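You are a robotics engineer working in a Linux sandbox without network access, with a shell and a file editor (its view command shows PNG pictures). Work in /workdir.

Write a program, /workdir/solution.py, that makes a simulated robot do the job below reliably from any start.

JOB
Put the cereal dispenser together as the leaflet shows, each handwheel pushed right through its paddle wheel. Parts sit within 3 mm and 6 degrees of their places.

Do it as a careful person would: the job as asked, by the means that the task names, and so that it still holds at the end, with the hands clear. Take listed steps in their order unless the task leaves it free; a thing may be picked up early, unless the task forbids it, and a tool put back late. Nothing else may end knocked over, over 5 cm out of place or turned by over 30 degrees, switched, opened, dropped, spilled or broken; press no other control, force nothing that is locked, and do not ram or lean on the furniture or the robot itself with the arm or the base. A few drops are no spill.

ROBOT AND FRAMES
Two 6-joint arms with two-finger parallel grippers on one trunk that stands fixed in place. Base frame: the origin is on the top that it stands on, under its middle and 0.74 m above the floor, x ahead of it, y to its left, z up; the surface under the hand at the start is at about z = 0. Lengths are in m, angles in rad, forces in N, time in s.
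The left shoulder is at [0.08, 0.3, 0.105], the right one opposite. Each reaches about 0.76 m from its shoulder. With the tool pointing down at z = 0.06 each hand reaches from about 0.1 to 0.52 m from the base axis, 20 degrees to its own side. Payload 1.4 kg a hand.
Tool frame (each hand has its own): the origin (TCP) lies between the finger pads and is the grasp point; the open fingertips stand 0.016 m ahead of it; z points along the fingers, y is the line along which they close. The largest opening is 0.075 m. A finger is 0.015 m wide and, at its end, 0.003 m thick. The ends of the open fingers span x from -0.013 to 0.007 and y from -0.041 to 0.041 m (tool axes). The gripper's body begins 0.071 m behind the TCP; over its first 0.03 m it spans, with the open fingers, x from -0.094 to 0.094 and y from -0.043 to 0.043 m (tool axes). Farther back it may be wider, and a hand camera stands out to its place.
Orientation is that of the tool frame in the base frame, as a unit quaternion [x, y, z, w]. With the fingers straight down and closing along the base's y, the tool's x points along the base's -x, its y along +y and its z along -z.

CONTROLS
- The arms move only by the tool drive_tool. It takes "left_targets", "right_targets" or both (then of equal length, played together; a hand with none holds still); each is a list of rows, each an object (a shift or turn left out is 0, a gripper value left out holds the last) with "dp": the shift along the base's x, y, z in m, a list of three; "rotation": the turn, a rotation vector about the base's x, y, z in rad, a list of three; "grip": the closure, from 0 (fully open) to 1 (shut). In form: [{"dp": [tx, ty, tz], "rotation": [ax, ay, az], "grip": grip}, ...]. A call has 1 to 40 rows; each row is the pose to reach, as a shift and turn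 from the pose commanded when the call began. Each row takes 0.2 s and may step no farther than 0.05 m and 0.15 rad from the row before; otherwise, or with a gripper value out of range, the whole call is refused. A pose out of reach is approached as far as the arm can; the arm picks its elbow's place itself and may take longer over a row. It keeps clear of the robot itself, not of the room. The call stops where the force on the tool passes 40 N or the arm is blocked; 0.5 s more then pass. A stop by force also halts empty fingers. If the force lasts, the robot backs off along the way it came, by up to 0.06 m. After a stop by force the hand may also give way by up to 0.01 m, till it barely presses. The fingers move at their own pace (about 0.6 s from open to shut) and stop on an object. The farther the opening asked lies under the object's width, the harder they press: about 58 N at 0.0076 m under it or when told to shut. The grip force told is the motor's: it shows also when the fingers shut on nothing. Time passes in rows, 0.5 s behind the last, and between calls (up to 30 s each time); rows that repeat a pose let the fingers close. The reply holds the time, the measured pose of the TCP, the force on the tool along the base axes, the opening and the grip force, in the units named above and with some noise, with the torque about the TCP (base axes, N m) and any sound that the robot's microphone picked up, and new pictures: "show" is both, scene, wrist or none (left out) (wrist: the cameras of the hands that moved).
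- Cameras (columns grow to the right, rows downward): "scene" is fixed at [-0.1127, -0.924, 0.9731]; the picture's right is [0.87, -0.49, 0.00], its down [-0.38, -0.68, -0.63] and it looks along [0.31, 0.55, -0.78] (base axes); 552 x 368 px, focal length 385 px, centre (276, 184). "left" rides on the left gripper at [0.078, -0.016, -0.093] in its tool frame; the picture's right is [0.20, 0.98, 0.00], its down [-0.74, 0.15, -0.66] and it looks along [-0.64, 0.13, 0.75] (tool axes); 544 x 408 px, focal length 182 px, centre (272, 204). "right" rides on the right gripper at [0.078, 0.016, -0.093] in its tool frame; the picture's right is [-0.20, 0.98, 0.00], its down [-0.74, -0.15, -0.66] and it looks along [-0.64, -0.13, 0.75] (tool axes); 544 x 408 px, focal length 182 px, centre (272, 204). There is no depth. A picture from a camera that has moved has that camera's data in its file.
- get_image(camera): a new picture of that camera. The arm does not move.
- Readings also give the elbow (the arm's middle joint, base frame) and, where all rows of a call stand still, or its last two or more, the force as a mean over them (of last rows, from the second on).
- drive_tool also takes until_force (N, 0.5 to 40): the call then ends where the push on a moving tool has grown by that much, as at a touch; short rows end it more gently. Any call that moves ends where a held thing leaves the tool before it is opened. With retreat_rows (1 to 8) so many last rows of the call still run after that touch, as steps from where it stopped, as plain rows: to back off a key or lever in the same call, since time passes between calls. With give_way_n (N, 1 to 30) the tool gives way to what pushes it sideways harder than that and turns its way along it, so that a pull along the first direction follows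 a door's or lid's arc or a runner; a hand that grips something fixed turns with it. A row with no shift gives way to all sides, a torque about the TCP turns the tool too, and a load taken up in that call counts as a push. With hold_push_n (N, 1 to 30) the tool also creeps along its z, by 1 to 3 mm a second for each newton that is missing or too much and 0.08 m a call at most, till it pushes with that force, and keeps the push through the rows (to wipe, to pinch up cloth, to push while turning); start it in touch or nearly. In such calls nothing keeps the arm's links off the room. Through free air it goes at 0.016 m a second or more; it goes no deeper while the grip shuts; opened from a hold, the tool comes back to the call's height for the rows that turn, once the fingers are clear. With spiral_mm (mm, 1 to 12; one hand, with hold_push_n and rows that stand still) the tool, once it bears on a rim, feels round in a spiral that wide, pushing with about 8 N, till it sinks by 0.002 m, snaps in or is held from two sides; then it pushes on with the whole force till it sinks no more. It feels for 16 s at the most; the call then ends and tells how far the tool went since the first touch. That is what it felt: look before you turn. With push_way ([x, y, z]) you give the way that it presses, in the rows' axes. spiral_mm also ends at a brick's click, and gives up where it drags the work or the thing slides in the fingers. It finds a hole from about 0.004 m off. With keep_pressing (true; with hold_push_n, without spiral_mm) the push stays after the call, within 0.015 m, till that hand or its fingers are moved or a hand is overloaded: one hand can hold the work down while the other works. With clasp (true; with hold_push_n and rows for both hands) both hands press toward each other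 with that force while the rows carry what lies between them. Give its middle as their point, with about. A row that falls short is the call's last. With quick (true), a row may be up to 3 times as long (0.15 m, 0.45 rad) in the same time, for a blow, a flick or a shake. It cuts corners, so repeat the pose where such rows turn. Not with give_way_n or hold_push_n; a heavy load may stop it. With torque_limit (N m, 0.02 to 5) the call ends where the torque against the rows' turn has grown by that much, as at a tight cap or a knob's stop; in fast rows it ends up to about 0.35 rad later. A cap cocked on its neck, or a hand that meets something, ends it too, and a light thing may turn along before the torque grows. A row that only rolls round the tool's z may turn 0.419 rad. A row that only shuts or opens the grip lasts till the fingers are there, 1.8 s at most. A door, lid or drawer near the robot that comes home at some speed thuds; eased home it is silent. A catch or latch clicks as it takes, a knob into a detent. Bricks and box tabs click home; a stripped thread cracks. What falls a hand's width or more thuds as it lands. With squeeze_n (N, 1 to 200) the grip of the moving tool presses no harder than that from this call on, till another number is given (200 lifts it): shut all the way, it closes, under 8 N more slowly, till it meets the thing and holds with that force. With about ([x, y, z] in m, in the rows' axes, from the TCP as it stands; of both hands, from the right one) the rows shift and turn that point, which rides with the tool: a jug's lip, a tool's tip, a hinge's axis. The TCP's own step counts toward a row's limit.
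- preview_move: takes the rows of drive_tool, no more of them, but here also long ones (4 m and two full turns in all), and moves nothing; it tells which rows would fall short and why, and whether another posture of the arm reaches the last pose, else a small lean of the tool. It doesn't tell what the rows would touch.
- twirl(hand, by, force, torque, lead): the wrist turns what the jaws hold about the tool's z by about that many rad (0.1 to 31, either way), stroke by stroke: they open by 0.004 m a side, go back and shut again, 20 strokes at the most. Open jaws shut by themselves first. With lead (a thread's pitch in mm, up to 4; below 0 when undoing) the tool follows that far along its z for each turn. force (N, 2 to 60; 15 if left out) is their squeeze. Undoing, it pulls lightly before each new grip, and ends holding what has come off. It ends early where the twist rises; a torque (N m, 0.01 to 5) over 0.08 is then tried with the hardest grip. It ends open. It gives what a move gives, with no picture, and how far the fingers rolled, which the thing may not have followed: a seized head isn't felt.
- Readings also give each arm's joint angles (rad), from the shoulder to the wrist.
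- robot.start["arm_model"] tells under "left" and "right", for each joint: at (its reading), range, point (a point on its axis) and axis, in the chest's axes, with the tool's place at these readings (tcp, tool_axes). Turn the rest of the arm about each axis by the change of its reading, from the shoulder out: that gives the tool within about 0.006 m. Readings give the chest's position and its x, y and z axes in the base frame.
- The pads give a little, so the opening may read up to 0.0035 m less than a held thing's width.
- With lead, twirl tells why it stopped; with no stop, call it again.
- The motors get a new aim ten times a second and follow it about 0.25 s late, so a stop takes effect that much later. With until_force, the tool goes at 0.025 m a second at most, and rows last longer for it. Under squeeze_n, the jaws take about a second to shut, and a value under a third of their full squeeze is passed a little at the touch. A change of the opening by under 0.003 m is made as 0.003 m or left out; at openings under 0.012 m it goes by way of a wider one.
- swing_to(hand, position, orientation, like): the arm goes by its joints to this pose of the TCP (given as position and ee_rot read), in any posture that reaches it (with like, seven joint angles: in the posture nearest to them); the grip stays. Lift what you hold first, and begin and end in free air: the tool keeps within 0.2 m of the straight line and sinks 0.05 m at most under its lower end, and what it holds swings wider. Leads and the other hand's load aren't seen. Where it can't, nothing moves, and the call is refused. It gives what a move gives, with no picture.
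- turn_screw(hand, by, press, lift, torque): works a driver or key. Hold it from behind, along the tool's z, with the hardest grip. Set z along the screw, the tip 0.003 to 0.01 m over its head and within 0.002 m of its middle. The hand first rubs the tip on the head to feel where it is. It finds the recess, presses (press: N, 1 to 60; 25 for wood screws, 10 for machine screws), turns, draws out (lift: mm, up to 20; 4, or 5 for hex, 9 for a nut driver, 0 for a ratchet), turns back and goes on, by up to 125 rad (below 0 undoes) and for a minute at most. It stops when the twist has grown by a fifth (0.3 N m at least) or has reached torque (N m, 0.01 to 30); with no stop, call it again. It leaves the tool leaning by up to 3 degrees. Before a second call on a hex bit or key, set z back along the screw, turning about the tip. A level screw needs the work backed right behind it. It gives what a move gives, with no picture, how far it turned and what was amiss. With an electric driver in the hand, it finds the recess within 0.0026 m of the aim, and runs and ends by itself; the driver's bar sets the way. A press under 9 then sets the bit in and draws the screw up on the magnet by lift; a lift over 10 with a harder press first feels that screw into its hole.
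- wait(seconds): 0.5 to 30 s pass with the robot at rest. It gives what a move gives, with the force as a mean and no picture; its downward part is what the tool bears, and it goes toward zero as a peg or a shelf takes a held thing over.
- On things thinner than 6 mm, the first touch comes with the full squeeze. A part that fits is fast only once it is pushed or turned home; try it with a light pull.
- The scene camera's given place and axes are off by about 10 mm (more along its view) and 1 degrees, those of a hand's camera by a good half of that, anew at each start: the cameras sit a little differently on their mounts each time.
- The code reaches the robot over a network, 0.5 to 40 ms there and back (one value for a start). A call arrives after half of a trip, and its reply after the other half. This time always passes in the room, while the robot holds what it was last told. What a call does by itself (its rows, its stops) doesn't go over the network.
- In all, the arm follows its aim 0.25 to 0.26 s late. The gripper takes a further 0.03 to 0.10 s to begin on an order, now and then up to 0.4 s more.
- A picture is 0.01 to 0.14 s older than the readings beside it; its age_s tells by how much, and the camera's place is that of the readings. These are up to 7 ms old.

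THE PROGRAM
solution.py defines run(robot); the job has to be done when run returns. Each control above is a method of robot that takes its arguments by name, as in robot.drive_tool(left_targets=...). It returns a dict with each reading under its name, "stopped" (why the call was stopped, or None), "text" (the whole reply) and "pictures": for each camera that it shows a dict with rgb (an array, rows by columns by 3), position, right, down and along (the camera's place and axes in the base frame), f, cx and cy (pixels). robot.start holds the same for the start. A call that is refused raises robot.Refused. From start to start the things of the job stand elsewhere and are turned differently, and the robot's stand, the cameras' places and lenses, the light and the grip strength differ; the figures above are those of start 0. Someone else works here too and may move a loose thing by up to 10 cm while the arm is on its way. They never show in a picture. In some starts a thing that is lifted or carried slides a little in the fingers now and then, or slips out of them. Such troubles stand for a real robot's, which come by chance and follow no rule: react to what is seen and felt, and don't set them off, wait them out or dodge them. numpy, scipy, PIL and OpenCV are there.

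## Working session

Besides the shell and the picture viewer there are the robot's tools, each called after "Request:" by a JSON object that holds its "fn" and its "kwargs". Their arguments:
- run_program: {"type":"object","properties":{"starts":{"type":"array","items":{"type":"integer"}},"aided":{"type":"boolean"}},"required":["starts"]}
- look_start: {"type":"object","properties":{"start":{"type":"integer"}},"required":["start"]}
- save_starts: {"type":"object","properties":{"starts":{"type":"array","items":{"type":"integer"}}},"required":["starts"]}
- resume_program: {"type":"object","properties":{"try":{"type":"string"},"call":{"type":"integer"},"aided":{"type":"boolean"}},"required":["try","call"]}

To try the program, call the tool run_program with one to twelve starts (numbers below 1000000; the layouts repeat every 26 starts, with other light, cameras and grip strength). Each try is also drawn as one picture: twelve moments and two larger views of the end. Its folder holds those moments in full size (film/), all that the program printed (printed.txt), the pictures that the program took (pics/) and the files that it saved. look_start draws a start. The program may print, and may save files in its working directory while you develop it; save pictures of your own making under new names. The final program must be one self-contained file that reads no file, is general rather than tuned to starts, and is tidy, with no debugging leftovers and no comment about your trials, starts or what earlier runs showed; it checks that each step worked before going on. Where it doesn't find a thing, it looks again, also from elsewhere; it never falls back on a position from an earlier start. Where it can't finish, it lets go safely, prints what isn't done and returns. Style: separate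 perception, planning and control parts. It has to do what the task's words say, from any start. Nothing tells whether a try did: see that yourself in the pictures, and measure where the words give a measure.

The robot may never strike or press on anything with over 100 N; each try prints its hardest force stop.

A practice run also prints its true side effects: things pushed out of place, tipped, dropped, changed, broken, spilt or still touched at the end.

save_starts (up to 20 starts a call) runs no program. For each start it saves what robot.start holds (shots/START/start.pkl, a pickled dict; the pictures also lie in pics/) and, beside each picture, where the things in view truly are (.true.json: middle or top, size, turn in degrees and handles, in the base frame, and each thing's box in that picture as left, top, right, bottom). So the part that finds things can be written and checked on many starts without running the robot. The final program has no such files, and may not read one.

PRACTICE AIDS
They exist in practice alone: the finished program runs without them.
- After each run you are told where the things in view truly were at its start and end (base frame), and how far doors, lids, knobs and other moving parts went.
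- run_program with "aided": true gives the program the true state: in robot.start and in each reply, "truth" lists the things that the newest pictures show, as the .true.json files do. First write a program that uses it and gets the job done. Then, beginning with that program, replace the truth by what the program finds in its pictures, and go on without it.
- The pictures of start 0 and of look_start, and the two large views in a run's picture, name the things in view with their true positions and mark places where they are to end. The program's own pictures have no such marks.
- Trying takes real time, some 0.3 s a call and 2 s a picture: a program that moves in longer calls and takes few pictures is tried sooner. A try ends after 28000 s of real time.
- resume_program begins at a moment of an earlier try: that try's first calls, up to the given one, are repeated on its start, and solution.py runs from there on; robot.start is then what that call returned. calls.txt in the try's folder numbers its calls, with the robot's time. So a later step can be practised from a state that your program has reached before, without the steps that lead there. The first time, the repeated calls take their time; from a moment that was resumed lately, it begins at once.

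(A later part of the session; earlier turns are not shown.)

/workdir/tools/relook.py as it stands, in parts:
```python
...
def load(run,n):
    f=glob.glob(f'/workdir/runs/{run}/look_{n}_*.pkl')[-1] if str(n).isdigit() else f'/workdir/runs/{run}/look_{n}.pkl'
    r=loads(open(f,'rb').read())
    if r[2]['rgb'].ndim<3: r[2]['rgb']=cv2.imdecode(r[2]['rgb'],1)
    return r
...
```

View /workdir/view/a.png

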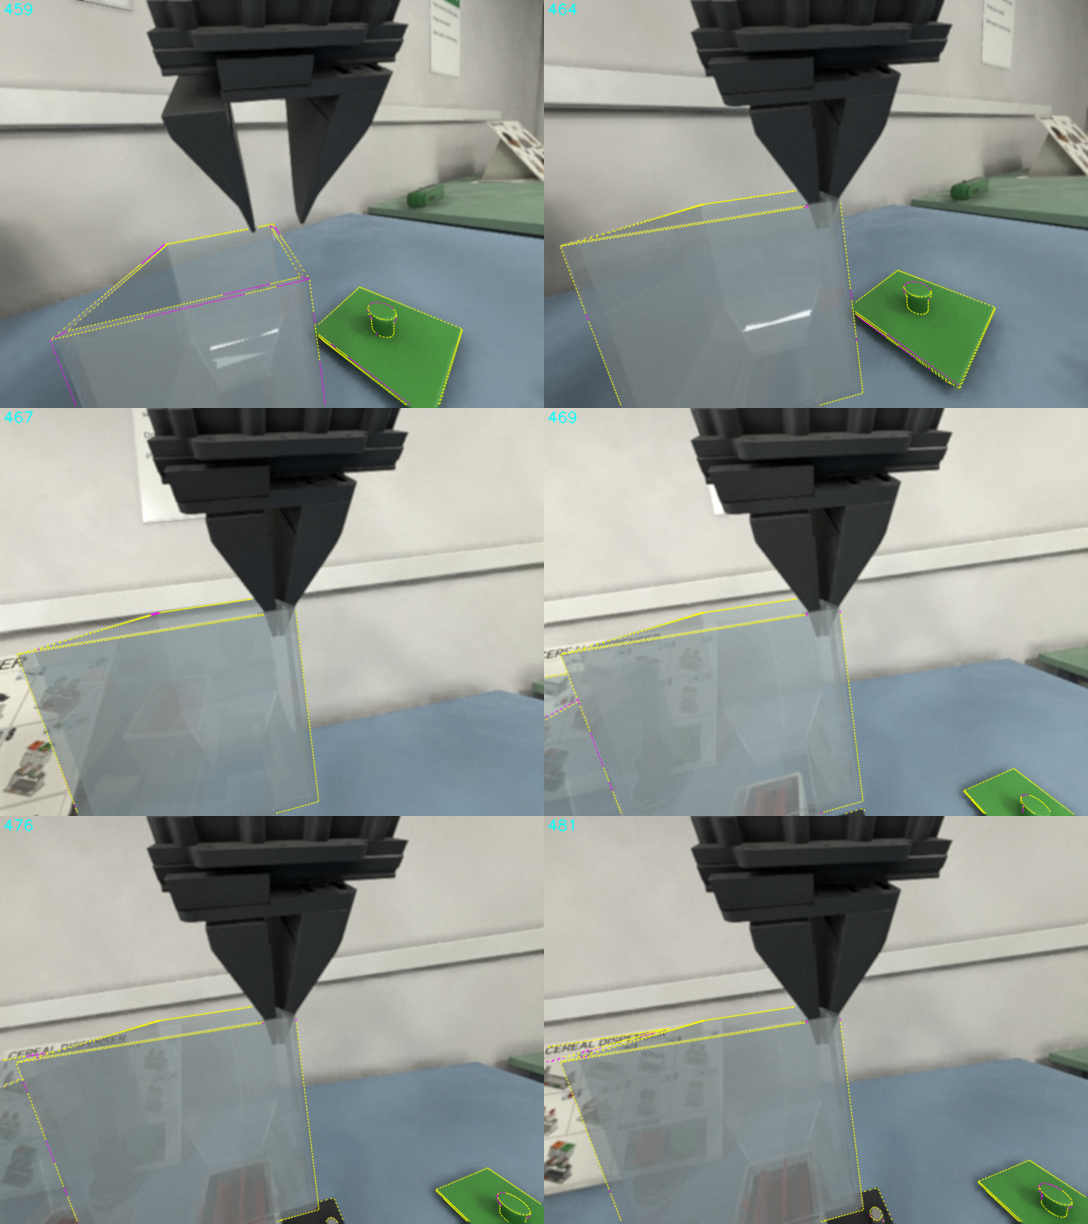

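```bash
cd /workdir; export OMP_NUM_THREADS=1 OPENBLAS_NUM_THREADS=1; cat tools/relook.py; cat tools/devsol.py; ls tools; ls runs/086_start383/film; cat tools/rs
```

```text
"""relook.py run n[,n..] [scale] [box] : redo looks offline and draw them"""
exec(open('/workdir/tools/dev.py').read())
def load(run,n):
    f=glob.glob(f'/workdir/runs/{run}/look_{n}_*.pkl')[-1] if str(n).isdigit() else f'/workdir/runs/{run}/look_{n}.pkl'
    r=loads(open(f,'rb').read())
    if r[2]['rgb'].ndim<3: r[2]['rgb']=cv2.imdecode(r[2]['rgb'],1)
    return r
def redo(run,n):
    W,cam,pic,watched,T=load(run,n); tried={}; fol=Sight.follow
    def fol2(s,part,w):
        f=fol(s,part,w); tried[part]=f; return f
    Sight.follow=fol2; s=Eyes(None,W).study(cam,pic,watched); Sight.follow=fol
    tried.update(s.fits); return W,s,tried,watched,T
if __name__=='__main__':
    run=min(glob.glob('/workdir/runs/%s*'%sys.argv[1]),key=len).split('/')[-1]; ims=[]
    sc=float(sys.argv[3]) if len(sys.argv)>3 else 1
    box=None if len(sys.argv)<5 else 'fit' if sys.argv[4]=='fit' else [int(v) for v in sys.argv[4].split(',')]
    for n in sys.argv[2].split(','):
        W,s,tried,watched,T=redo(run,n)
        print(n,' '.join('%s%s %.2f/%d'%('' if p in s.fits else '!',short(p),f.support,f.size) for p,f in tried.items() if f.size))
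        fs=[f for p,f in tried.items() if box!='fit' or p is watched[0]]
        ims.append(draw(s.view,fs if not os.environ.get('RAW') or box=='fit' else [],sc,box,text=n))
    sheet(ims,int(os.environ.get('COLS',min(len(ims),3 if sc!=1 else 2))))
exec(open('/workdir/tools/dev.py').read())
def run(robot): dev_run(robot)
__pycache__
ba.py
bed.py
bias.py
build.py
cap_exp.py
cp.py
crop.py
dbg.py
dev.py
devs.py
devsol.py
dim.json
dims.py
drop_exp.py
dropsol.py
ed.py
endb.py
fing.py
grid_exp.py
hb2.py
hb3.py
hbias.py
hist.py
hstat.py
hw.py
hw2.py
hw3.py
hw4.py
hw5.py
hwa.py
hwb.py
hwc.py
hwd.py
hwe.py
hwf.py
hwg.py
hwp.py
hwt.py
ins.py
kin0.py
lay.py
lg
lib0.py
meas.py
models.py
mont.py
mv.py
mvs.py
nest_exp.py
plansim.py
raw.py
refine.py
refine2.py
rel.py
relook.py
replay.py
rs
sitemap.py
sm
sol.py
stepwise
stg.py
t1.py
t2.py
t271.py
tip2.py
tipsim.py
tr.py
trs.py
vfs.py
views.py
zoom.py
00_0s.png
01_77s.png
02_177s.png
03_333s.png
04_608s.png
05_786s.png
06_1053s.png
07_1234s.png
08_1422s.png
09_1534s.png
10_1642s.png
11_1701s.png
#!/bin/bash
# rs run call steps
cat > /workdir/solution.py <<E
exec(open('/workdir/tools/dev.py').read())
def run(robot): dev_run(robot,('$1',$2),$3)
E
```

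```bash
cd /workdir; export OMP_NUM_THREADS=1 OPENBLAS_NUM_THREADS=1; cat tools/dev.py; cat > /tmp/t.py <<'E'
import sys
sys.argv=['x']
src=open('/workdir/tools/relook.py').read().split("if __name__")[0]
exec(src)
for n in (453,455,466,467,469,476,481,483,488,490,492,501):
    W,cam,pic,watched,T=load('086_start383',n)
    print(n,cam)
    for t in (T or []):
        if isinstance(t,dict) and any(k in str(t.get('name')) for k in ('hopper','chute','paddle','orange h')): print('   ',{k:v for k,v in t.items() if k not in('box','size','handles')})
E
python3 /tmp/t.py | cut -c1-200
```

```text
"""Dev harness: exec'd by solution.py. Logs calls, pictures and checkpoints."""
import os
os.environ['OMP_NUM_THREADS']='1'; os.environ['OPENBLAS_NUM_THREADS']='1'
import sys,pickle,time,json,io,types,copy
sys.path.insert(0,'/workdir/tools')
exec(open('/workdir/tools/dbg.py').read())
import sol
class Rec:
    def __init__(s,robot,n=0): s.r=robot; s.n=n; s.start=robot.start; s.Refused=robot.Refused; s.truth={}; s.T=None; s.t=0; s.last=None
    def __getattr__(s,k):
        if k.startswith('__'): raise AttributeError(k)
        f=getattr(s.r,k)
        def g(**kw):
            r=f(**kw); s.n+=1; s.t=r.get('t',s.t); s.last=r
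            if r.get('truth') and r.get('pictures'): s.T=r['truth']
            if k=='drive_tool':
                with open('moves.pkl','ab') as o: pickle.dump((s.n,kw,{a:b for a,b in r.items() if a not in('pictures','truth')}),o)
                if r['stopped'] or 'short' in r['text'] or 'sound' in r['text'].lower(): log('  TEXT',r['stopped'],' | '.join([l for l in r['text'].split('\n') if not l.startswith(('left_','right_','chest','t:','truth','left joints','right joints'))][:3]))
            return r
        return g
REC=None
World.caution=1.0; Part.sightings=Part.credit=Part.holes_seen=Part.times_moved=0; Part.fallen=Part.belied=Part.suspect=False; Part.home=property(lambda s:s.__dict__.get('home',s.local),lambda s,v:s.__dict__.__setitem__('home',v)); Part.grasp=None; Grasp.margins=1.0
def log(*a):
    with open('log.txt','a') as o: print('%3d %5.0f'%(REC.n,REC.t),*a,file=o)
class P(pickle.Pickler):
    def persistent_id(s,o):
        if isinstance(o,Rec): return 'robot'
        if isinstance(o,Kind): return 'kind:'+KN[id(o)]
KN={}
KINDS={}
def kinds():
    if not KINDS:
        KINDS.update({'stand':stand_kind(),'tray':tray_kind(),'bridge':bridge_kind(),'chute':chute_kind(),'paddle wheel':paddle_kind(),'hopper':hopper_kind()})
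        for c in('orange','green'): KINDS[c+' handwheel']=handwheel_kind(c); KINDS[c+' lid']=lid_kind(c)
    return KINDS
class U(pickle.Unpickler):
    def persistent_load(s,p): return REC if p=='robot' else kinds()[p[5:]]
def dumps(o,world):
    KN.update({id(p.kind):p.name for p in world.parts}); b=io.BytesIO(); P(b).dump(o); return b.getvalue()
def loads(b):
    o=U(io.BytesIO(b)).load()
    if isinstance(o,tuple): o[0].__dict__.setdefault('bare_spots',[])
    if isinstance(o,Job):
        o.world.setbacks=[x if isinstance(x,tuple) else (x,1.8) for x in o.world.__dict__.get('setbacks',[])]
        if hasattr(o,'arms'):
            o.hands={}
            for n,a in o.__dict__.pop('arms').items():
                h=o.hands[n]=Hand.__new__(Hand); h.__dict__.update(world=o.world,eyes=o.eyes,name=n,arm=a,tool=a.tool,gripped=None); a.__dict__.setdefault('vigour',np.ones(6))
        o.__dict__.setdefault('shaken',[]); o.__dict__.setdefault('impasses',0)
        if o.planner:
            o.world.__dict__.setdefault('bare_spots',[])
            for a,b in zip(o.planner.seats,leaflet_seats(o.world)): a.__dict__.update({k:v for k,v in b.__dict__.items() if k not in("part","support") and not(k=='sound' and hasattr(a,k))})
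    return o
def checkpoint(job,tag=''):
    for h in job.hands.values(): h.arm.reply={k:v for k,v in h.arm.reply.items() if k!='pictures'}
    v=job.eyes.views; job.eyes.views={}
    open('cp_%d.pkl'%REC.n,'wb').write(dumps(job,job.world)); log('CHECKPOINT',tag); job.eyes.views=v
def short(p): return ''.join(w[:2] for w in p.name.split())
def true_of(p,W):
    T=getattr(REC,'T',None)
    if not T: return None
    REC.truth.update({t['name']:t for t in T if 'stand' in t['name']}); st=REC.truth.get('dispenser stand'); c=[t for t in T if TN.get(t['name'])==p.name]
    if not c or not st: return None
    S=frame((*st['centre'][:2],0),rot_z(st['yaw']*DEG)); m=carry(inverse(W.named('stand')[0].pose()),p.middle())
    t=min(c,key=lambda t:norm(carry(inverse(S),np.array(t['centre']))-m))
    return carry(inverse(S),np.array(t['centre'])),t,st,m
def truth(p,W):
    r=true_of(p,W)
    if r is None: return ''
    x,t,st,m=r
    return 'T %s yaw %d tilt %d z %s bel %s st %s'%((x/MM).round(1),t['yaw']-st['yaw'],t['tilt'],t['foot_top_z'],((m-x)/MM).round(0),st['centre'][:2])
def wrap(cls,name,after=None,before=None):
    f=getattr(cls,name)
    def g(self,*a,**k):
        if before: before(self,*a,**k)
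        r=f(self,*a,**k)
        if after: after(self,r,*a,**k)
        return r
    setattr(cls,name,g)
class Enough(Exception): pass
sol.print=lambda *a,**k: None if str(a[0]).startswith('Trying') else print(*a,**k)
def hook(steps):
    study=Eyes.study
    def study2(self,camera,picture,watched=()):
        T=getattr(REC,'T',None) if REC.n else REC.start.get('truth')
        with open('look_%d_%s.pkl'%(REC.n,camera),'wb') as o: o.write(dumps((self.world,camera,{**picture,'rgb':cv2.imencode('.png',picture['rgb'])[1]},list(watched),T),self.world))
        t=time.time(); tried={}; fol=Sight.follow; known=set(self.world.known())
        def fol2(s,part,w):
            f=fol(s,part,w); tried[part]=f; return f
        Sight.follow=fol2
        try: s=study(self,camera,picture,watched)
        finally: Sight.follow=fol
        out=''
        for p in self.world.parts:
            f=s.fits.get(p) or tried.get(p)
            if f is not None and (p in watched or f is not tried.get(p) or (p not in s.fits and p.misses)):
                out+=' %s%s %.2f/%d'%('!' if p not in s.fits else '+' if f is not tried.get(p) else '',short(p),f.support,f.size)
            if self.robot is not None and self.world.rests and (p in known)!=p.known: log('FOUND' if p.known else 'LOST',p.name,camera,(p.middle()/MM).round(),truth(p,self.world))
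        log(' look',camera,out)
        return s
    Eyes.study=study2
    def gl(self,r,targets,*a,**k):
        e=offset(targets[-1],self.tool.pose()); R=targets[-1][:3,:3]
        log('  glide err',(R@e[:3]/MM).round(1),(R@e[3:]/DEG).round(1),'F',self.reply[self.hand+'_contact_force'])
    wrap(Arm,'glide',gl); wrap(Arm,'haul',gl)
    wrap(Arm,'grip',lambda self,r,o:log('  grip %.0f -> %.1f'%(o/MM,self.tool.opening/MM)))
    wrap(Seat,'misfit',lambda self,r,gap:log('   misfit@%.0f %.1f %.1f'%(gap/MM,r[0]/MM,r[1]/MM),(offset(self.pose_at(gap),self.part.pose())/spread(1,1)).round(1)))
    def fd(self,r,part,seat,aside,gap,dip=0):
        T=REC.T; R=seat.place().supports[-1].pose()[:3,:3].T; tc=[t for t in T if 'chute' in t['name']]; th=[t for t in T if TN.get(t['name'])==part.name]; x=''
        if tc and th:
            th=th[0]; tc=min(tc,key=lambda t:norm(np.array(t['centre'])-th['centre'])); v=R@(np.array(th['centre'])-tc['centre'])/MM
            x='true %.1f cht %d hwt %d z %d x %.1f'%(-v[1]-10.3+18*np.sin(tc['tilt']*DEG),tc['tilt'],th['tilt'],th['centre'][2]*1000,v[0])
        log(' FEED to %.0f aside %s -> %.1f tilt %.1f'%(gap/MM,(R@aside/MM).round().astype(int),r[0]/MM,r[1]/DEG),x)
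    wrap(Hand,'feed',fd)
    wrap(Arm,'sweep',lambda self,r,p:log('  circle',len(p),'F',self.reply[self.hand+'_contact_force']))
    wrap(Job,'verify',None,lambda self,seat,shown:log('  verify',short(seat.part),shown,'%.2f'%seat.fault()))
    def done(self,r,m):
        p=m.part; log('  DONE',p.name,(offset(m.seat.local,p.local)/spread(1,1)).round(1) if m.seat and p.parent else '',truth(p,self.world))
    def mv(self,m):
        REC.move=m; log('MOVE',m.part.name,m.take.hand,'%.1f'%m.cost,'seat' if m.seat else m.put.place.pose[:2,3],joints_for(m.take.hand,m.take.tool)/DEG//1,joints_for(m.put.hand,m.put.tool)/DEG//1,'plan %.0fs'%(time.process_time()-REC.t0))
    wrap(Job,'carry_out',done,mv)
    def st(self):
        checkpoint(self); REC.t0=time.process_time(); REC.steps=getattr(REC,'steps',0)+1 if 'steps' in REC.__dict__ else 1
        if REC.steps>steps: raise Enough()
    wrap(Job,'step',None,st)
    wrap(Hand,'push_again',lambda self,r,seat,hold:log('  PUSHED',seat.part.name),lambda self,seat,hold:log('PUSH',seat.part.name,self.name,joints_for(self.name,hold)/DEG//1))
    def rec(self):
        m=REC.__dict__.get('move'); log('TROUBLE',sys.exc_info()[1],truth(m.part,self.world) if m else '')
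    wrap(Job,'recover',None,rec)
def dev_run(robot,resume=None,steps=99):
    global REC
    hook(steps); REC=Rec(robot,resume[1] if resume else 0)
    if resume:
        job=loads(open(min(glob.glob('/workdir/runs/%s*/cp_%d.pkl'%resume),key=len),'rb').read()); Job.survey=lambda s:None
        job.eyes.views={h:View(pickle.load(open('/workdir/shots/0/start.pkl','rb'))['pictures'][h]) for h in SIDES}
    else: job=Job(REC)
    try:
        try: job.assemble(); log('FINISHED')
        except (DeadEnd,Trouble,robot.Refused) as r: log('STOPPING',r)
        job.finish(); job.eyes.look('scene')
        for s in job.planner.seats if job.planner else ():
            r=true_of(s.part,job.world)
            if r is not None:
                want=carry(s.pose(at()),s.part.kind.middle); log('END',short(s.part),((r[0]-want)/MM).round(1),'yaw',(r[1]['yaw']-r[2]['yaw']+45)%90-45,'tilt',r[1]['tilt'],'bel %.2f'%(s.fault() if s.taken() else 9))
    except Enough: pass
453 right
    {'name': 'dispenser chute', 'centre': [0.284, -0.104, 0.139], 'yaw': -84.0, 'tilt': 0, 'foot_top_z': [0.106, 0.172]}
    {'name': 'paddle wheel', 'centre': [0.284, -0.104, 0.157], 'yaw': -84.0, 'tilt': 90, 'foot_top_z': [0.133, 0.181]}
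    {'name': 'orange handwheel', 'centre': [0.273, -0.105, 0.157], 'yaw': 101.0, 'tilt': 91, 'foot_top_z': [0.135, 0.179]}
    {'name': 'cereal hopper', 'centre': [0.284, -0.104, 0.231], 'yaw': -84.0, 'tilt': 0, 'foot_top_z': [0.166, 0.296]}
    {'name': 'orange hopper lid', 'centre': [0.121, 0.001, 0.016], 'yaw': 180.0, 'tilt': 0, 'foot_top_z': [0.0, 0.032]}
    {'name': 'dispenser chute', 'centre': [0.296, -0.223, 0.139], 'yaw': -84.0, 'tilt': 0, 'foot_top_z': [0.106, 0.172]}
    {'name': 'paddle wheel', 'centre': [0.296, -0.223, 0.157], 'yaw': -83.0, 'tilt': 90, 'foot_top_z': [0.133, 0.181]}
    {'name': 'cereal hopper', 'centre': [0.371, -0.38, 0.065], 'yaw': -107.0, 'tilt': 0, 'foot_top_z': [0.0, 0.13]}
    {'name': 'green hopper lid', 'centre': [0.356, -0.518, 0.016], 'yaw': -79.0, 'tilt': 0, 'foot_top_z': [0.0, 0.032]}
455 right
    {'name': 'dispenser chute', 'centre': [0.284, -0.104, 0.139], 'yaw': -84.0, 'tilt': 0, 'foot_top_z': [0.106, 0.172]}
    {'name': 'paddle wheel', 'centre': [0.284, -0.104, 0.157], 'yaw': -84.0, 'tilt': 90, 'foot_top_z': [0.133, 0.181]}
    {'name': 'orange handwheel', 'centre': [0.273, -0.105, 0.157], 'yaw': 101.0, 'tilt': 91, 'foot_top_z': [0.135, 0.179]}
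    {'name': 'cereal hopper', 'centre': [0.284, -0.104, 0.231], 'yaw': -84.0, 'tilt': 0, 'foot_top_z': [0.166, 0.296]}
    {'name': 'orange hopper lid', 'centre': [0.121, 0.001, 0.016], 'yaw': 180.0, 'tilt': 0, 'foot_top_z': [0.0, 0.032]}
    {'name': 'dispenser chute', 'centre': [0.296, -0.223, 0.139], 'yaw': -84.0, 'tilt': 0, 'foot_top_z': [0.106, 0.172]}
    {'name': 'paddle wheel', 'centre': [0.296, -0.223, 0.157], 'yaw': -83.0, 'tilt': 90, 'foot_top_z': [0.133, 0.181]}
    {'name': 'cereal hopper', 'centre': [0.371, -0.38, 0.065], 'yaw': -107.0, 'tilt': 0, 'foot_top_z': [0.0, 0.13]}
    {'name': 'green hopper lid', 'centre': [0.356, -0.518, 0.016], 'yaw': -79.0, 'tilt': 0, 'foot_top_z': [0.0, 0.032]}
466 scene
    {'name': 'dispenser chute', 'centre': [0.284, -0.104, 0.139], 'yaw': -84.0, 'tilt': 0, 'foot_top_z': [0.106, 0.172]}
    {'name': 'orange handwheel', 'centre': [0.273, -0.105, 0.157], 'yaw': 101.0, 'tilt': 91, 'foot_top_z': [0.135, 0.179]}
    {'name': 'cereal hopper', 'centre': [0.284, -0.104, 0.231], 'yaw': -84.0, 'tilt': 0, 'foot_top_z': [0.166, 0.296]}
    {'name': 'orange hopper lid', 'centre': [0.121, 0.001, 0.016], 'yaw': 180.0, 'tilt': 0, 'foot_top_z': [0.0, 0.032]}
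    {'name': 'dispenser chute', 'centre': [0.296, -0.223, 0.139], 'yaw': -84.0, 'tilt': 0, 'foot_top_z': [0.106, 0.172]}
    {'name': 'paddle wheel', 'centre': [0.296, -0.223, 0.157], 'yaw': -83.0, 'tilt': 90, 'foot_top_z': [0.133, 0.181]}
    {'name': 'cereal hopper', 'centre': [0.414, -0.258, 0.204], 'yaw': -88.0, 'tilt': 13, 'foot_top_z': [0.128, 0.279]}
    {'name': 'green hopper lid', 'centre': [0.356, -0.518, 0.016], 'yaw': -79.0, 'tilt': 0, 'foot_top_z': [0.0, 0.032]}
467 right
    {'name': 'dispenser chute', 'centre': [0.284, -0.104, 0.139], 'yaw': -84.0, 'tilt': 0, 'foot_top_z': [0.106, 0.172]}
    {'name': 'orange handwheel', 'centre': [0.273, -0.105, 0.157], 'yaw': 101.0, 'tilt': 91, 'foot_top_z': [0.135, 0.179]}
    {'name': 'cereal hopper', 'centre': [0.284, -0.104, 0.231], 'yaw': -84.0, 'tilt': 0, 'foot_top_z': [0.166, 0.296]}
    {'name': 'orange hopper lid', 'centre': [0.121, 0.001, 0.016], 'yaw': 180.0, 'tilt': 0, 'foot_top_z': [0.0, 0.032]}
    {'name': 'dispenser chute', 'centre': [0.296, -0.223, 0.139], 'yaw': -84.0, 'tilt': 0, 'foot_top_z': [0.106, 0.172]}
    {'name': 'paddle wheel', 'centre': [0.296, -0.223, 0.157], 'yaw': -83.0, 'tilt': 90, 'foot_top_z': [0.133, 0.181]}
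    {'name': 'cereal hopper', 'centre': [0.414, -0.258, 0.204], 'yaw': -88.0, 'tilt': 13, 'foot_top_z': [0.128, 0.279]}
    {'name': 'green hopper lid', 'centre': [0.356, -0.518, 0.016], 'yaw': -79.0, 'tilt': 0, 'foot_top_z': [0.0, 0.032]}
469 right
    {'name': 'dispenser chute', 'centre': [0.284, -0.104, 0.139], 'yaw': -84.0, 'tilt': 0, 'foot_top_z': [0.106, 0.172]}
    {'name': 'orange handwheel', 'centre': [0.273, -0.105, 0.157], 'yaw': 101.0, 'tilt': 91, 'foot_top_z': [0.135, 0.179]}
    {'name': 'cereal hopper', 'centre': [0.284, -0.104, 0.231], 'yaw': -84.0, 'tilt': 0, 'foot_top_z': [0.166, 0.296]}
    {'name': 'orange hopper lid', 'centre': [0.121, 0.001, 0.016], 'yaw': 180.0, 'tilt': 0, 'foot_top_z': [0.0, 0.032]}
    {'name': 'dispenser chute', 'centre': [0.296, -0.223, 0.139], 'yaw': -84.0, 'tilt': 0, 'foot_top_z': [0.106, 0.172]}
    {'name': 'paddle wheel', 'centre': [0.296, -0.223, 0.157], 'yaw': -83.0, 'tilt': 90, 'foot_top_z': [0.133, 0.181]}
    {'name': 'cereal hopper', 'centre': [0.298, -0.239, 0.263], 'yaw': -83.0, 'tilt': 1, 'foot_top_z': [0.197, 0.329]}
    {'name': 'green hopper lid', 'centre': [0.356, -0.518, 0.016], 'yaw': -79.0, 'tilt': 0, 'foot_top_z': [0.0, 0.032]}
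476 right
    {'name': 'dispenser chute', 'centre': [0.284, -0.104, 0.139], 'yaw': -84.0, 'tilt': 0, 'foot_top_z': [0.106, 0.172]}
    {'name': 'paddle wheel', 'centre': [0.284, -0.104, 0.157], 'yaw': -84.0, 'tilt': 90, 'foot_top_z': [0.133, 0.181]}
    {'name': 'orange handwheel', 'centre': [0.273, -0.105, 0.157], 'yaw': 101.0, 'tilt': 91, 'foot_top_z': [0.135, 0.179]}
    {'name': 'cereal hopper', 'centre': [0.284, -0.104, 0.231], 'yaw': -84.0, 'tilt': 0, 'foot_top_z': [0.166, 0.296]}
    {'name': 'orange hopper lid', 'centre': [0.121, 0.001, 0.016], 'yaw': 180.0, 'tilt': 0, 'foot_top_z': [0.0, 0.032]}
    {'name': 'dispenser chute', 'centre': [0.296, -0.223, 0.139], 'yaw': -84.0, 'tilt': 0, 'foot_top_z': [0.106, 0.172]}
    {'name': 'paddle wheel', 'centre': [0.296, -0.222, 0.157], 'yaw': -84.0, 'tilt': 90, 'foot_top_z': [0.133, 0.181]}
    {'name': 'cereal hopper', 'centre': [0.295, -0.224, 0.242], 'yaw': -82.0, 'tilt': 1, 'foot_top_z': [0.177, 0.308]}
    {'name': 'green hopper lid', 'centre': [0.356, -0.518, 0.016], 'yaw': -79.0, 'tilt': 0, 'foot_top_z': [0.0, 0.032]}
481 right
    {'name': 'dispenser chute', 'centre': [0.165, -0.131, 0.043], 'yaw': -64.0, 'tilt': 149, 'foot_top_z': [0.0, 0.087]}
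    {'name': 'orange handwheel', 'centre': [0.098, -0.153, 0.031], 'yaw': 157.0, 'tilt': 112, 'foot_top_z': [-0.007, 0.07]}
    {'name': 'cereal hopper', 'centre': [0.059, -0.103, 0.048], 'yaw': -142.0, 'tilt': 90, 'foot_top_z': [0.0, 0.095]}
    {'name': 'orange hopper lid', 'centre': [0.122, 0.003, 0.016], 'yaw': 179.0, 'tilt': 0, 'foot_top_z': [0.0, 0.032]}
    {'name': 'dispenser chute', 'centre': [0.296, -0.223, 0.139], 'yaw': -84.0, 'tilt': 0, 'foot_top_z': [0.106, 0.172]}
    {'name': 'paddle wheel', 'centre': [0.296, -0.223, 0.157], 'yaw': -84.0, 'tilt': 90, 'foot_top_z': [0.133, 0.181]}
    {'name': 'cereal hopper', 'centre': [0.297, -0.223, 0.231], 'yaw': -83.0, 'tilt': 1, 'foot_top_z': [0.165, 0.297]}
    {'name': 'green hopper lid', 'centre': [0.356, -0.518, 0.016], 'yaw': -79.0, 'tilt': 0, 'foot_top_z': [0.0, 0.032]}
483 right
    {'name': 'dispenser chute', 'centre': [0.165, -0.131, 0.043], 'yaw': -64.0, 'tilt': 149, 'foot_top_z': [0.0, 0.087]}
    {'name': 'orange handwheel', 'centre': [0.098, -0.153, 0.031], 'yaw': 157.0, 'tilt': 112, 'foot_top_z': [-0.007, 0.07]}
    {'name': 'cereal hopper', 'centre': [0.059, -0.103, 0.048], 'yaw': -142.0, 'tilt': 90, 'foot_top_z': [0.0, 0.095]}
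    {'name': 'orange hopper lid', 'centre': [0.122, 0.003, 0.016], 'yaw': 179.0, 'tilt': 0, 'foot_top_z': [0.0, 0.032]}
    {'name': 'dispenser chute', 'centre': [0.296, -0.223, 0.139], 'yaw': -83.0, 'tilt': 0, 'foot_top_z': [0.106, 0.172]}
    {'name': 'paddle wheel', 'centre': [0.296, -0.223, 0.157], 'yaw': -83.0, 'tilt': 90, 'foot_top_z': [0.133, 0.181]}
    {'name': 'cereal hopper', 'centre': [0.296, -0.223, 0.231], 'yaw': -83.0, 'tilt': 0, 'foot_top_z': [0.165, 0.296]}
    {'name': 'green hopper lid', 'centre': [0.356, -0.518, 0.016], 'yaw': -79.0, 'tilt': 0, 'foot_top_z': [0.0, 0.032]}
488 right
    {'name': 'dispenser chute', 'centre': [0.165, -0.131, 0.043], 'yaw': -64.0, 'tilt': 149, 'foot_top_z': [0.0, 0.087]}
    {'name': 'orange handwheel', 'centre': [0.098, -0.153, 0.031], 'yaw': 157.0, 'tilt': 112, 'foot_top_z': [-0.007, 0.07]}
    {'name': 'cereal hopper', 'centre': [0.059, -0.103, 0.048], 'yaw': -142.0, 'tilt': 90, 'foot_top_z': [0.0, 0.095]}
    {'name': 'orange hopper lid', 'centre': [0.122, 0.003, 0.016], 'yaw': 179.0, 'tilt': 0, 'foot_top_z': [0.0, 0.032]}
    {'name': 'dispenser chute', 'centre': [0.295, -0.223, 0.139], 'yaw': -84.0, 'tilt': 0, 'foot_top_z': [0.106, 0.172]}
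    {'name': 'paddle wheel', 'centre': [0.296, -0.223, 0.157], 'yaw': -83.0, 'tilt': 90, 'foot_top_z': [0.133, 0.181]}
    {'name': 'cereal hopper', 'centre': [0.296, -0.223, 0.231], 'yaw': -83.0, 'tilt': 0, 'foot_top_z': [0.166, 0.296]}
    {'name': 'green hopper lid', 'centre': [0.356, -0.518, 0.016], 'yaw': -79.0, 'tilt': 0, 'foot_top_z': [0.0, 0.032]}
490 right
    {'name': 'dispenser chute', 'centre': [0.165, -0.131, 0.043], 'yaw': -64.0, 'tilt': 149, 'foot_top_z': [0.0, 0.087]}
    {'name': 'orange handwheel', 'centre': [0.098, -0.153, 0.031], 'yaw': 157.0, 'tilt': 112, 'foot_top_z': [-0.007, 0.07]}
    {'name': 'cereal hopper', 'centre': [0.059, -0.103, 0.048], 'yaw': -142.0, 'tilt': 90, 'foot_top_z': [0.0, 0.095]}
    {'name': 'orange hopper lid', 'centre': [0.122, 0.003, 0.016], 'yaw': 179.0, 'tilt': 0, 'foot_top_z': [0.0, 0.032]}
    {'name': 'dispenser chute', 'centre': [0.295, -0.223, 0.139], 'yaw': -84.0, 'tilt': 0, 'foot_top_z': [0.106, 0.172]}
    {'name': 'paddle wheel', 'centre': [0.296, -0.223, 0.157], 'yaw': -83.0, 'tilt': 90, 'foot_top_z': [0.133, 0.181]}
    {'name': 'cereal hopper', 'centre': [0.296, -0.223, 0.231], 'yaw': -83.0, 'tilt': 0, 'foot_top_z': [0.166, 0.296]}
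    {'name': 'green hopper lid', 'centre': [0.356, -0.518, 0.016], 'yaw': -79.0, 'tilt': 0, 'foot_top_z': [0.0, 0.032]}
492 right
    {'name': 'dispenser chute', 'centre': [0.165, -0.131, 0.043], 'yaw': -64.0, 'tilt': 149, 'foot_top_z': [0.0, 0.087]}
    {'name': 'orange handwheel', 'centre': [0.098, -0.153, 0.031], 'yaw': 157.0, 'tilt': 112, 'foot_top_z': [-0.007, 0.07]}
    {'name': 'cereal hopper', 'centre': [0.059, -0.103, 0.048], 'yaw': -142.0, 'tilt': 90, 'foot_top_z': [0.0, 0.095]}
    {'name': 'orange hopper lid', 'centre': [0.122, 0.003, 0.016], 'yaw': 179.0, 'tilt': 0, 'foot_top_z': [0.0, 0.032]}
    {'name': 'dispenser chute', 'centre': [0.295, -0.223, 0.139], 'yaw': -84.0, 'tilt': 0, 'foot_top_z': [0.106, 0.172]}
    {'name': 'paddle wheel', 'centre': [0.296, -0.223, 0.157], 'yaw': -83.0, 'tilt': 90, 'foot_top_z': [0.133, 0.181]}
    {'name': 'cereal hopper', 'centre': [0.296, -0.223, 0.231], 'yaw': -83.0, 'tilt': 0, 'foot_top_z': [0.166, 0.296]}
    {'name': 'green hopper lid', 'centre': [0.356, -0.518, 0.016], 'yaw': -79.0, 'tilt': 0, 'foot_top_z': [0.0, 0.032]}
501 scene
    {'name': 'dispenser chute', 'centre': [0.173, -0.129, 0.029], 'yaw': -81.0, 'tilt': 90, 'foot_top_z': [0.0, 0.058]}
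    {'name': 'cereal hopper', 'centre': [0.024, -0.136, 0.048], 'yaw': 41.0, 'tilt': 90, 'foot_top_z': [0.0, 0.095]}
    {'name': 'orange hopper lid', 'centre': [0.203, -0.011, 0.341], 'yaw': 119.0, 'tilt': 14, 'foot_top_z': [0.313, 0.369]}
    {'name': 'dispenser chute', 'centre': [0.295, -0.223, 0.139], 'yaw': -84.0, 'tilt': 0, 'foot_top_z': [0.106, 0.172]}
    {'name': 'cereal hopper', 'centre': [0.296, -0.223, 0.231], 'yaw': -83.0, 'tilt': 0, 'foot_top_z': [0.166, 0.296]}
    {'name': 'green hopper lid', 'centre': [0.356, -0.518, 0.016], 'yaw': -79.0, 'tilt': 0, 'foot_top_z': [0.0, 0.032]}
```

```bash
cd /workdir; cat src/d_parts.py | sed -n 1,224p
```

```text
# ======================================================================================
# The parts: how they look, lie and may be held
# ======================================================================================

def turns(rotate, count):
    return turned(rotate(np.arange(count) * 2 * np.pi / count))


class Grasp:
    """The tool's pose in a part's axes, with the width gripped and the opening to come in with.

    A grasp that is only planned keeps the full margins; one that has been made needs just a share of them.
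    """

    def __init__(self, pose, width, opening, cost=0.0, margins=1.0):
        self.pose, self.width, self.opening, self.cost, self.margins = pose, width, opening, cost, margins

    def release(self):
        return min(self.opening, self.width + 13 * MM)


def pinches(spot, depth, width, opening, leans, best_lean=0, cost=0.0):
    """Grasps that close along the spot's y, with the fingertips that far below it, at each lean."""
    tip = np.array([(6, 0, 16), (-3, 0, 16), (-11, 0, 11), (-29, 0, -11), (-65, 0, -51)])
    found = []
    for lean in leans:
        rotation = rot_y(-lean * DEG) @ FINGERS_DOWN
        height = -depth - (tip @ rotation.T)[:, 2].min()
        back = -(rotation @ [-1, 0, 16 - min(depth / 2, 8)])[0]
        found.append(Grasp(spot @ at(back, 0, height, rotation), width * MM, opening * MM, cost + ((lean - best_lean) / 40) ** 2))
    return found


class Kind:
    """What alike parts share.

    Lies are the poses in which such a part rests on the table, the usual one first; marks are spots of a known colour.
    The fingers may come at it slanted sideways by one of the slants; it then tips up as they close. Rescues are
    further grasps for a part that has fallen over.
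    """

    def __init__(self, shape, symmetries, lies, grasps, marks=None, slants=(0,), rescues=()):
        self.shape, self.symmetries, self.lies, self.grasps, self.rescues = shape, symmetries, lies, grasps, rescues
        self.slants, self.skin = slants, shape.skin()
        corners = shape.triangles.reshape(-1, 3)
        self.middle = (corners.min(0) + corners.max(0)) / 2
        self.radius = norm(corners - self.middle).max()
        self.marks = marks or [(shape.colour, self.middle)]

    def nearest_lie(self, pose):
        lies = np.concatenate([lie @ self.symmetries for lie in self.lies])
        return lies[np.argmax(lies[:, 2, :3] @ pose[2, :3])]

    def level(self, pose):
        """The resting pose nearest to a pose."""
        lie = self.nearest_lie(pose)
        turn = pose[:3, :3] @ lie[:3, :3].T
        flat = rot_z(np.arctan2(turn[1, 0] - turn[0, 1], turn[0, 0] + turn[1, 1]))
        return frame(np.r_[pose[:2, 3], lie[2, 3]], flat @ lie[:3, :3])

    def tipped(self, pose):
        return np.max(pose[..., 2, :3] @ (self.lies[0] @ self.symmetries)[:, 2, :3].T) < 0.7

    def grasps_at(self, pose):
        return [*self.grasps, *self.rescues] if self.tipped(pose) else self.grasps

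    def slants_at(self, pose):
        return np.array((0, -8, 8, -16, 16) if self.tipped(pose) else self.slants) * DEG

    def headings(self, lie, step):
        """The turns on the table that make a difference to a part that lies like this."""
        alike = np.sum((lie @ self.symmetries @ inverse(lie))[:, 2, 2] > 0.999)
        return np.arange(0, 2 * np.pi / alike - 1e-6, step)


ACROSS = turned(rot_z(np.pi / 2))
WINDOW_X, PIN_X, HOLE_Z, KNOB_RADIUS, KNOB_FACE = 60, 128, 51, 17, -42.3
CHUTE_HEEL = at(0, 29, 16)


def stand_kind():
    s = Shape("steel")
    s.block(139.7, 62.1, 3.7, 16, bevel=2.8)
    s.keep_clear(140, 62, 0, 20)
    for side in (-1, 1):
        s.block(8.6, 29, 16, 109.4, at(side * PIN_X), caps=(0, 1), unseen=(0,), bevel=0.8)
        s.loft([(circle(4.9, 12), 109.4), (circle(4.9, 12), 130)], at(side * PIN_X), caps=(0, 1), round_sides=True,
               unseen=(0,), bevel=2)
        s.block(89.4, 1.35, 16, 19.8, at(0, side * 43), caps=(0, 1))
        s.block(1.35, 29.4, 16, 19.8, at(side * 103), caps=(0, 1))
        s.block(27.9, 6.3, 5.1, 16.15, at(side * WINDOW_X, -56), colour="green" if side > 0 else "orange")
        s.keep_clear(8.5, 28.5, 18, 110, side * PIN_X)
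        s.keep_clear(5, 5, 110, 130, side * PIN_X)
    grasps = [g for side in (-1, 1) for turn in turns(rot_z, 2)
              for g in pinches(at(side * PIN_X, 0, 109.5) @ ACROSS @ turn, 35, 17.2, 45, range(-30, 51, 10))]
    marks = [("orange", np.array([-WINDOW_X, -56, 16]) * MM), ("green", np.array([WINDOW_X, -56, 16]) * MM)]
    return Kind(s, turns(rot_z, 1), [at()], grasps, marks)


def tray_kind():
    s = Shape("black")
    outer, inner = square(100, 39.9, 7.1), square(97.6, 37.5, 4.7)
    s.loft([(outer, 0), (outer, 20), (inner, 20), (inner, 2.5)], round_sides=True, soft=(0, 1, 2), unseen=(3,), bevel=(7.5, 1.1, 1.1, 0))
    s.keep_clear(100, 40, 0, 2.5)
    s.keep_walls_clear(100, 40, 2.5, 20)
    grasps = [g for turn in turns(rot_z, 2) for x in (0, -15, 15, -45, 45)
              for g in pinches(at(x, 38.8, 20) @ turn, 10.5, 2.5, 30, range(-40, 41, 10), 0, (x / 30) ** 2)]
    grasps += [g for turn in turns(rot_z, 2)
               for g in pinches(at(98.5, 0, 20) @ ACROSS @ turn, 10.5, 2.5, 30, range(-30, 41, 10), 0, 1.5)]
    return Kind(s, turns(rot_z, 2), [at()], grasps, slants=(0, -8, 8, -16, 16))


def bridge_kind():
    s = Shape("black")
    edge = [(-140, -22), (-96, -22), (-96, -36), (-24, -36), (-24, -18), (24, -18), (24, -36), (96, -36), (96, -22), (140, -22)]
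    outline = np.array(edge + [(-x, -y) for x, y in edge])
    s.loft([(outline, -5.8), (outline, 5.8)], solid=False)
    for facing in (-1, 1):
        s.plate(24, 18, 6 * facing, facing=facing)
        for side in (-1, 1):
            s.plate(22, 22, 6 * facing, at(side * 118), facing)
            s.mark(circle(5.5, 12), at(side * PIN_X, 0, 6 * facing, rot_x((1 - facing) * np.pi / 2)))
            for bar in (-1, 1):
                s.plate(36, 6.9, 6 * facing, at(side * WINDOW_X, bar * 29.1), facing)
                s.plate(6.9, 22.2, 6 * facing, at(side * WINDOW_X + bar * 29.1), facing)
    for side in (-1, 1):
        s.loft([(square(22.2, 22.2), 5.8), (square(22.2, 22.2), -5.8)], at(side * WINDOW_X), caps=(1, -1), solid=False)
        s.keep_clear(36, 36, -6, 6, side * WINDOW_X)
        s.keep_clear(22, 22, -6, 6, side * 118)
    s.keep_clear(24, 18, -6, 6)
    symmetries = np.concatenate([turns(rot_z, 2), turns(rot_z, 2) @ turned(rot_x(np.pi))])
    return Kind(s, symmetries, [at(z=6)], pinches(at(z=6), 10.5, 36, 58, range(-30, 31, 10), -10),
                slants=(0, -6, 6, -12, 12))


def chute_kind():
    s = Shape("white")
    outer, inner, spout, bore = square(29, 29, 3.7), square(25.9, 25.9, 0.5), square(20.4, 20.4, 1), square(17.5, 17.5, 0.5)
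    s.loft([(spout, 0), (spout, 16), (outer, 16), (outer, 66), (inner, 66), (inner, 26), (bore, 16), (bore, 0)],
           caps=(0, 0), round_sides=True, unseen=(1, 5, 6))
    for side in (-1, 1):
        s.mark(circle(4.5, 12), at(0, side * 29, HOLE_Z, rot_x(-side * np.pi / 2)))
    s.keep_walls_clear(29, 29, 16, 66)
    s.keep_clear(21, 21, 0, 16)
    grasps = [g for turn in turns(rot_z, 4)[:2] for g in pinches(at(z=66) @ turn, 22, 58, 75, [*range(-60, 61, 10), 90], 5)]
    grasps += [g for turn in turns(rot_z, 4)[:2] for flip in turns(rot_z, 2)
               for g in pinches(turn @ at(0, 27.5, 66) @ flip, 14, 3.1, 28, range(-20, 21, 10), 0, 2.0)]
    on_side = at(0, 33, 29, rot_x(90 * DEG))
    return Kind(s, turns(rot_z, 2), [at(), on_side, on_side @ ACROSS], grasps)


def paddle_kind():
    s = Shape("red")
    s.loft([(circle(7.3, 12), -25.3), (circle(7.3, 12), 25.3)], ALONG_Y, round_sides=True)
    for turn in turns(rot_z, 6):
        s.block(6.75, 1.1, -19.25, 19.25, ALONG_Y @ turn @ at(14.05))
    for side in (-1, 1):
        s.mark(circle(4.4, 12), at(0, side * 25.3, 0, rot_x(-side * np.pi / 2)))
    s.keep_clear(12, 25, -19, 19)
    s.keep_clear(21, 19, -3, 3)
    symmetries = np.concatenate([turns(rot_y, 6), turns(rot_y, 6) @ turned(rot_z(np.pi))])
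    return Kind(s, symmetries, [at(z=18.7), at(0, 0, 26, rot_x(63 * DEG))],
                pinches(at(z=18.5) @ ACROSS, 11, 22.7, 40, range(-40, 51, 10), 0))


def handwheel_kind(colour):
    s = Shape(colour)
    s.loft([(circle(KNOB_RADIUS), KNOB_FACE), (circle(KNOB_RADIUS), -21.4)], ALONG_Y, round_sides=True, bevel=2.6)
    s.loft([(circle(7, 12), -21.4), (circle(7, 12), -18.7)], ALONG_Y, caps=(0, 1), round_sides=True, unseen=(0,))
    s.loft([(circle(4.07, 12), -18.7), (circle(4.07, 12), 39), (circle(2.7, 12), 42.5)], ALONG_Y, caps=(0, 1),
           round_sides=True, soft=(1, 2), colour="steel")
    s.keep_clear(15, 11, -15, 15, 0, -32)
    s.keep_clear(4, 32, -4, 4, 0, 10.5)
    # The fingers widen to one side; unless they lean well away, that side meets the chute before the shaft is home.
    grasps = [g for turn, leans, cost in ((1, (30, 40, 50), 0), (1, (20,), 0.6), (1, range(-30, 11, 10), 3), (-1, range(-30, 21, 10), 0),
                                          (-1, (30, 40, 50), 3))
              for g in pinches(at(0, -34, 5, rot_z(turn * 90 * DEG)), 11, 34.4, 56, leans, 0, cost)]
    lies = [at(z=KNOB_RADIUS), at(0, 0, -KNOB_FACE, rot_x(90 * DEG))]
    return Kind(s, turns(rot_y, 24), lies, grasps, [(colour, np.array([0, -32, 0]) * MM)])


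def hopper_kind():
    s = Shape("haze", clear=True)
    s.loft([(square(half, half), z) for half, z in ((25.5, 0), (25.5, 11.8), (47.5, 39.5), (47.5, 130), (44.6, 130))], caps=(0, 0))
    s.keep_walls_clear(47.5, 47.5, 30, 130)
    s.keep_clear(28, 28, 0, 30)
    grasps = [g for turn in turns(rot_z, 2) for g in pinches(at(0, 46, 130) @ turn, 24, 2, 30, range(-50, 51, 10), 20)]
    neck = at(25.5, 0, 0, rot_y(90 * DEG))
    rescues = [g for turn in turns(rot_z, 2) for g in pinches(at(0, 46, 130) @ turn @ at(15), 16, 2, 30, (60, 70), 20, 1.0)]
    rescues += pinches(neck @ at(-5), 28, 57, 75, range(-30, 11, 10), 0, 2.5)
    rescues += pinches(neck @ ACROSS @ ACROSS, 28, 57, 75, (20, 30, 40), 40, 2.5)
    return Kind(s, turns(rot_z, 4), [at(), at(0, 65, 47.5, rot_x(90 * DEG))], grasps, rescues=rescues)


def lid_kind(colour):
    s = Shape(colour)
    plug = square(43.7, 43.7, 3.4)
    s.loft([(plug, 0), (plug, 8.4)], round_sides=True, unseen=(1,), bevel=(1.8, 0))
    s.block(48.3, 48.3, 8.4, 11.1, bevel=0.3)
    s.loft([(circle(9.2), 11.1), (circle(9.5), 23.5), (circle(11.8), 28.2), (circle(11.8), 32)], caps=(0, 1), round_sides=True,
           soft=(1, 2), bevel=(0, 0, 0, 0.8))
    s.keep_clear(48.5, 48.5, 0, 10)
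    s.keep_clear(9, 9, 10, 32)
    grasps = [g for turn in turns(rot_z, 24)[:6] for g in pinches(at(z=32) @ turn, 17, 22, 48, range(-50, 51, 10), 20)]
    return Kind(s, turns(rot_z, 4), [at()], grasps, [(colour, np.array([0, 0, 11]) * MM)])


def finger_shape(hand, opening):
    """The fingers as their camera sees them; the carriage and the body only hide."""
    s, half = Shape("finger"), opening / MM / 2
    for side in (-1, 1):
        root = -67 if side == -SIDES[hand] else -61.5
        rings = [(np.array([(6, 0.3), (6, thick), (6 - wide, thick), (6 - wide, hollow)]) + [0, half], z)
                 for z, wide, thick, hollow in ((root, 85, 23.3, 3.2), (-50.5, 71, 23.8, 3.2), (-10.6, 35.4, 7.3, 0.8),
                                                (11, 16.7, 3.3, 0), (16, 8.9, 2.4, -0.2))]
        s.loft([((ring * [1, side])[::side], z) for ring, z in rings], round_sides=True, soft=(4,), unseen=(0, 1, 2, 3))
    count = len(s.edges)
    s.block(8, 20, -80, -60.5, at(-2, -SIDES[hand] * (half - 17)))
    s.block(20, 14, -80, -60, at(-70, SIDES[hand] * (half + 10)))
    s.block(47, 49, -100, -70, at(-44))
    s.edges, s.outline_only = s.edges[:count], s.outline_only[:count]
    return s
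```

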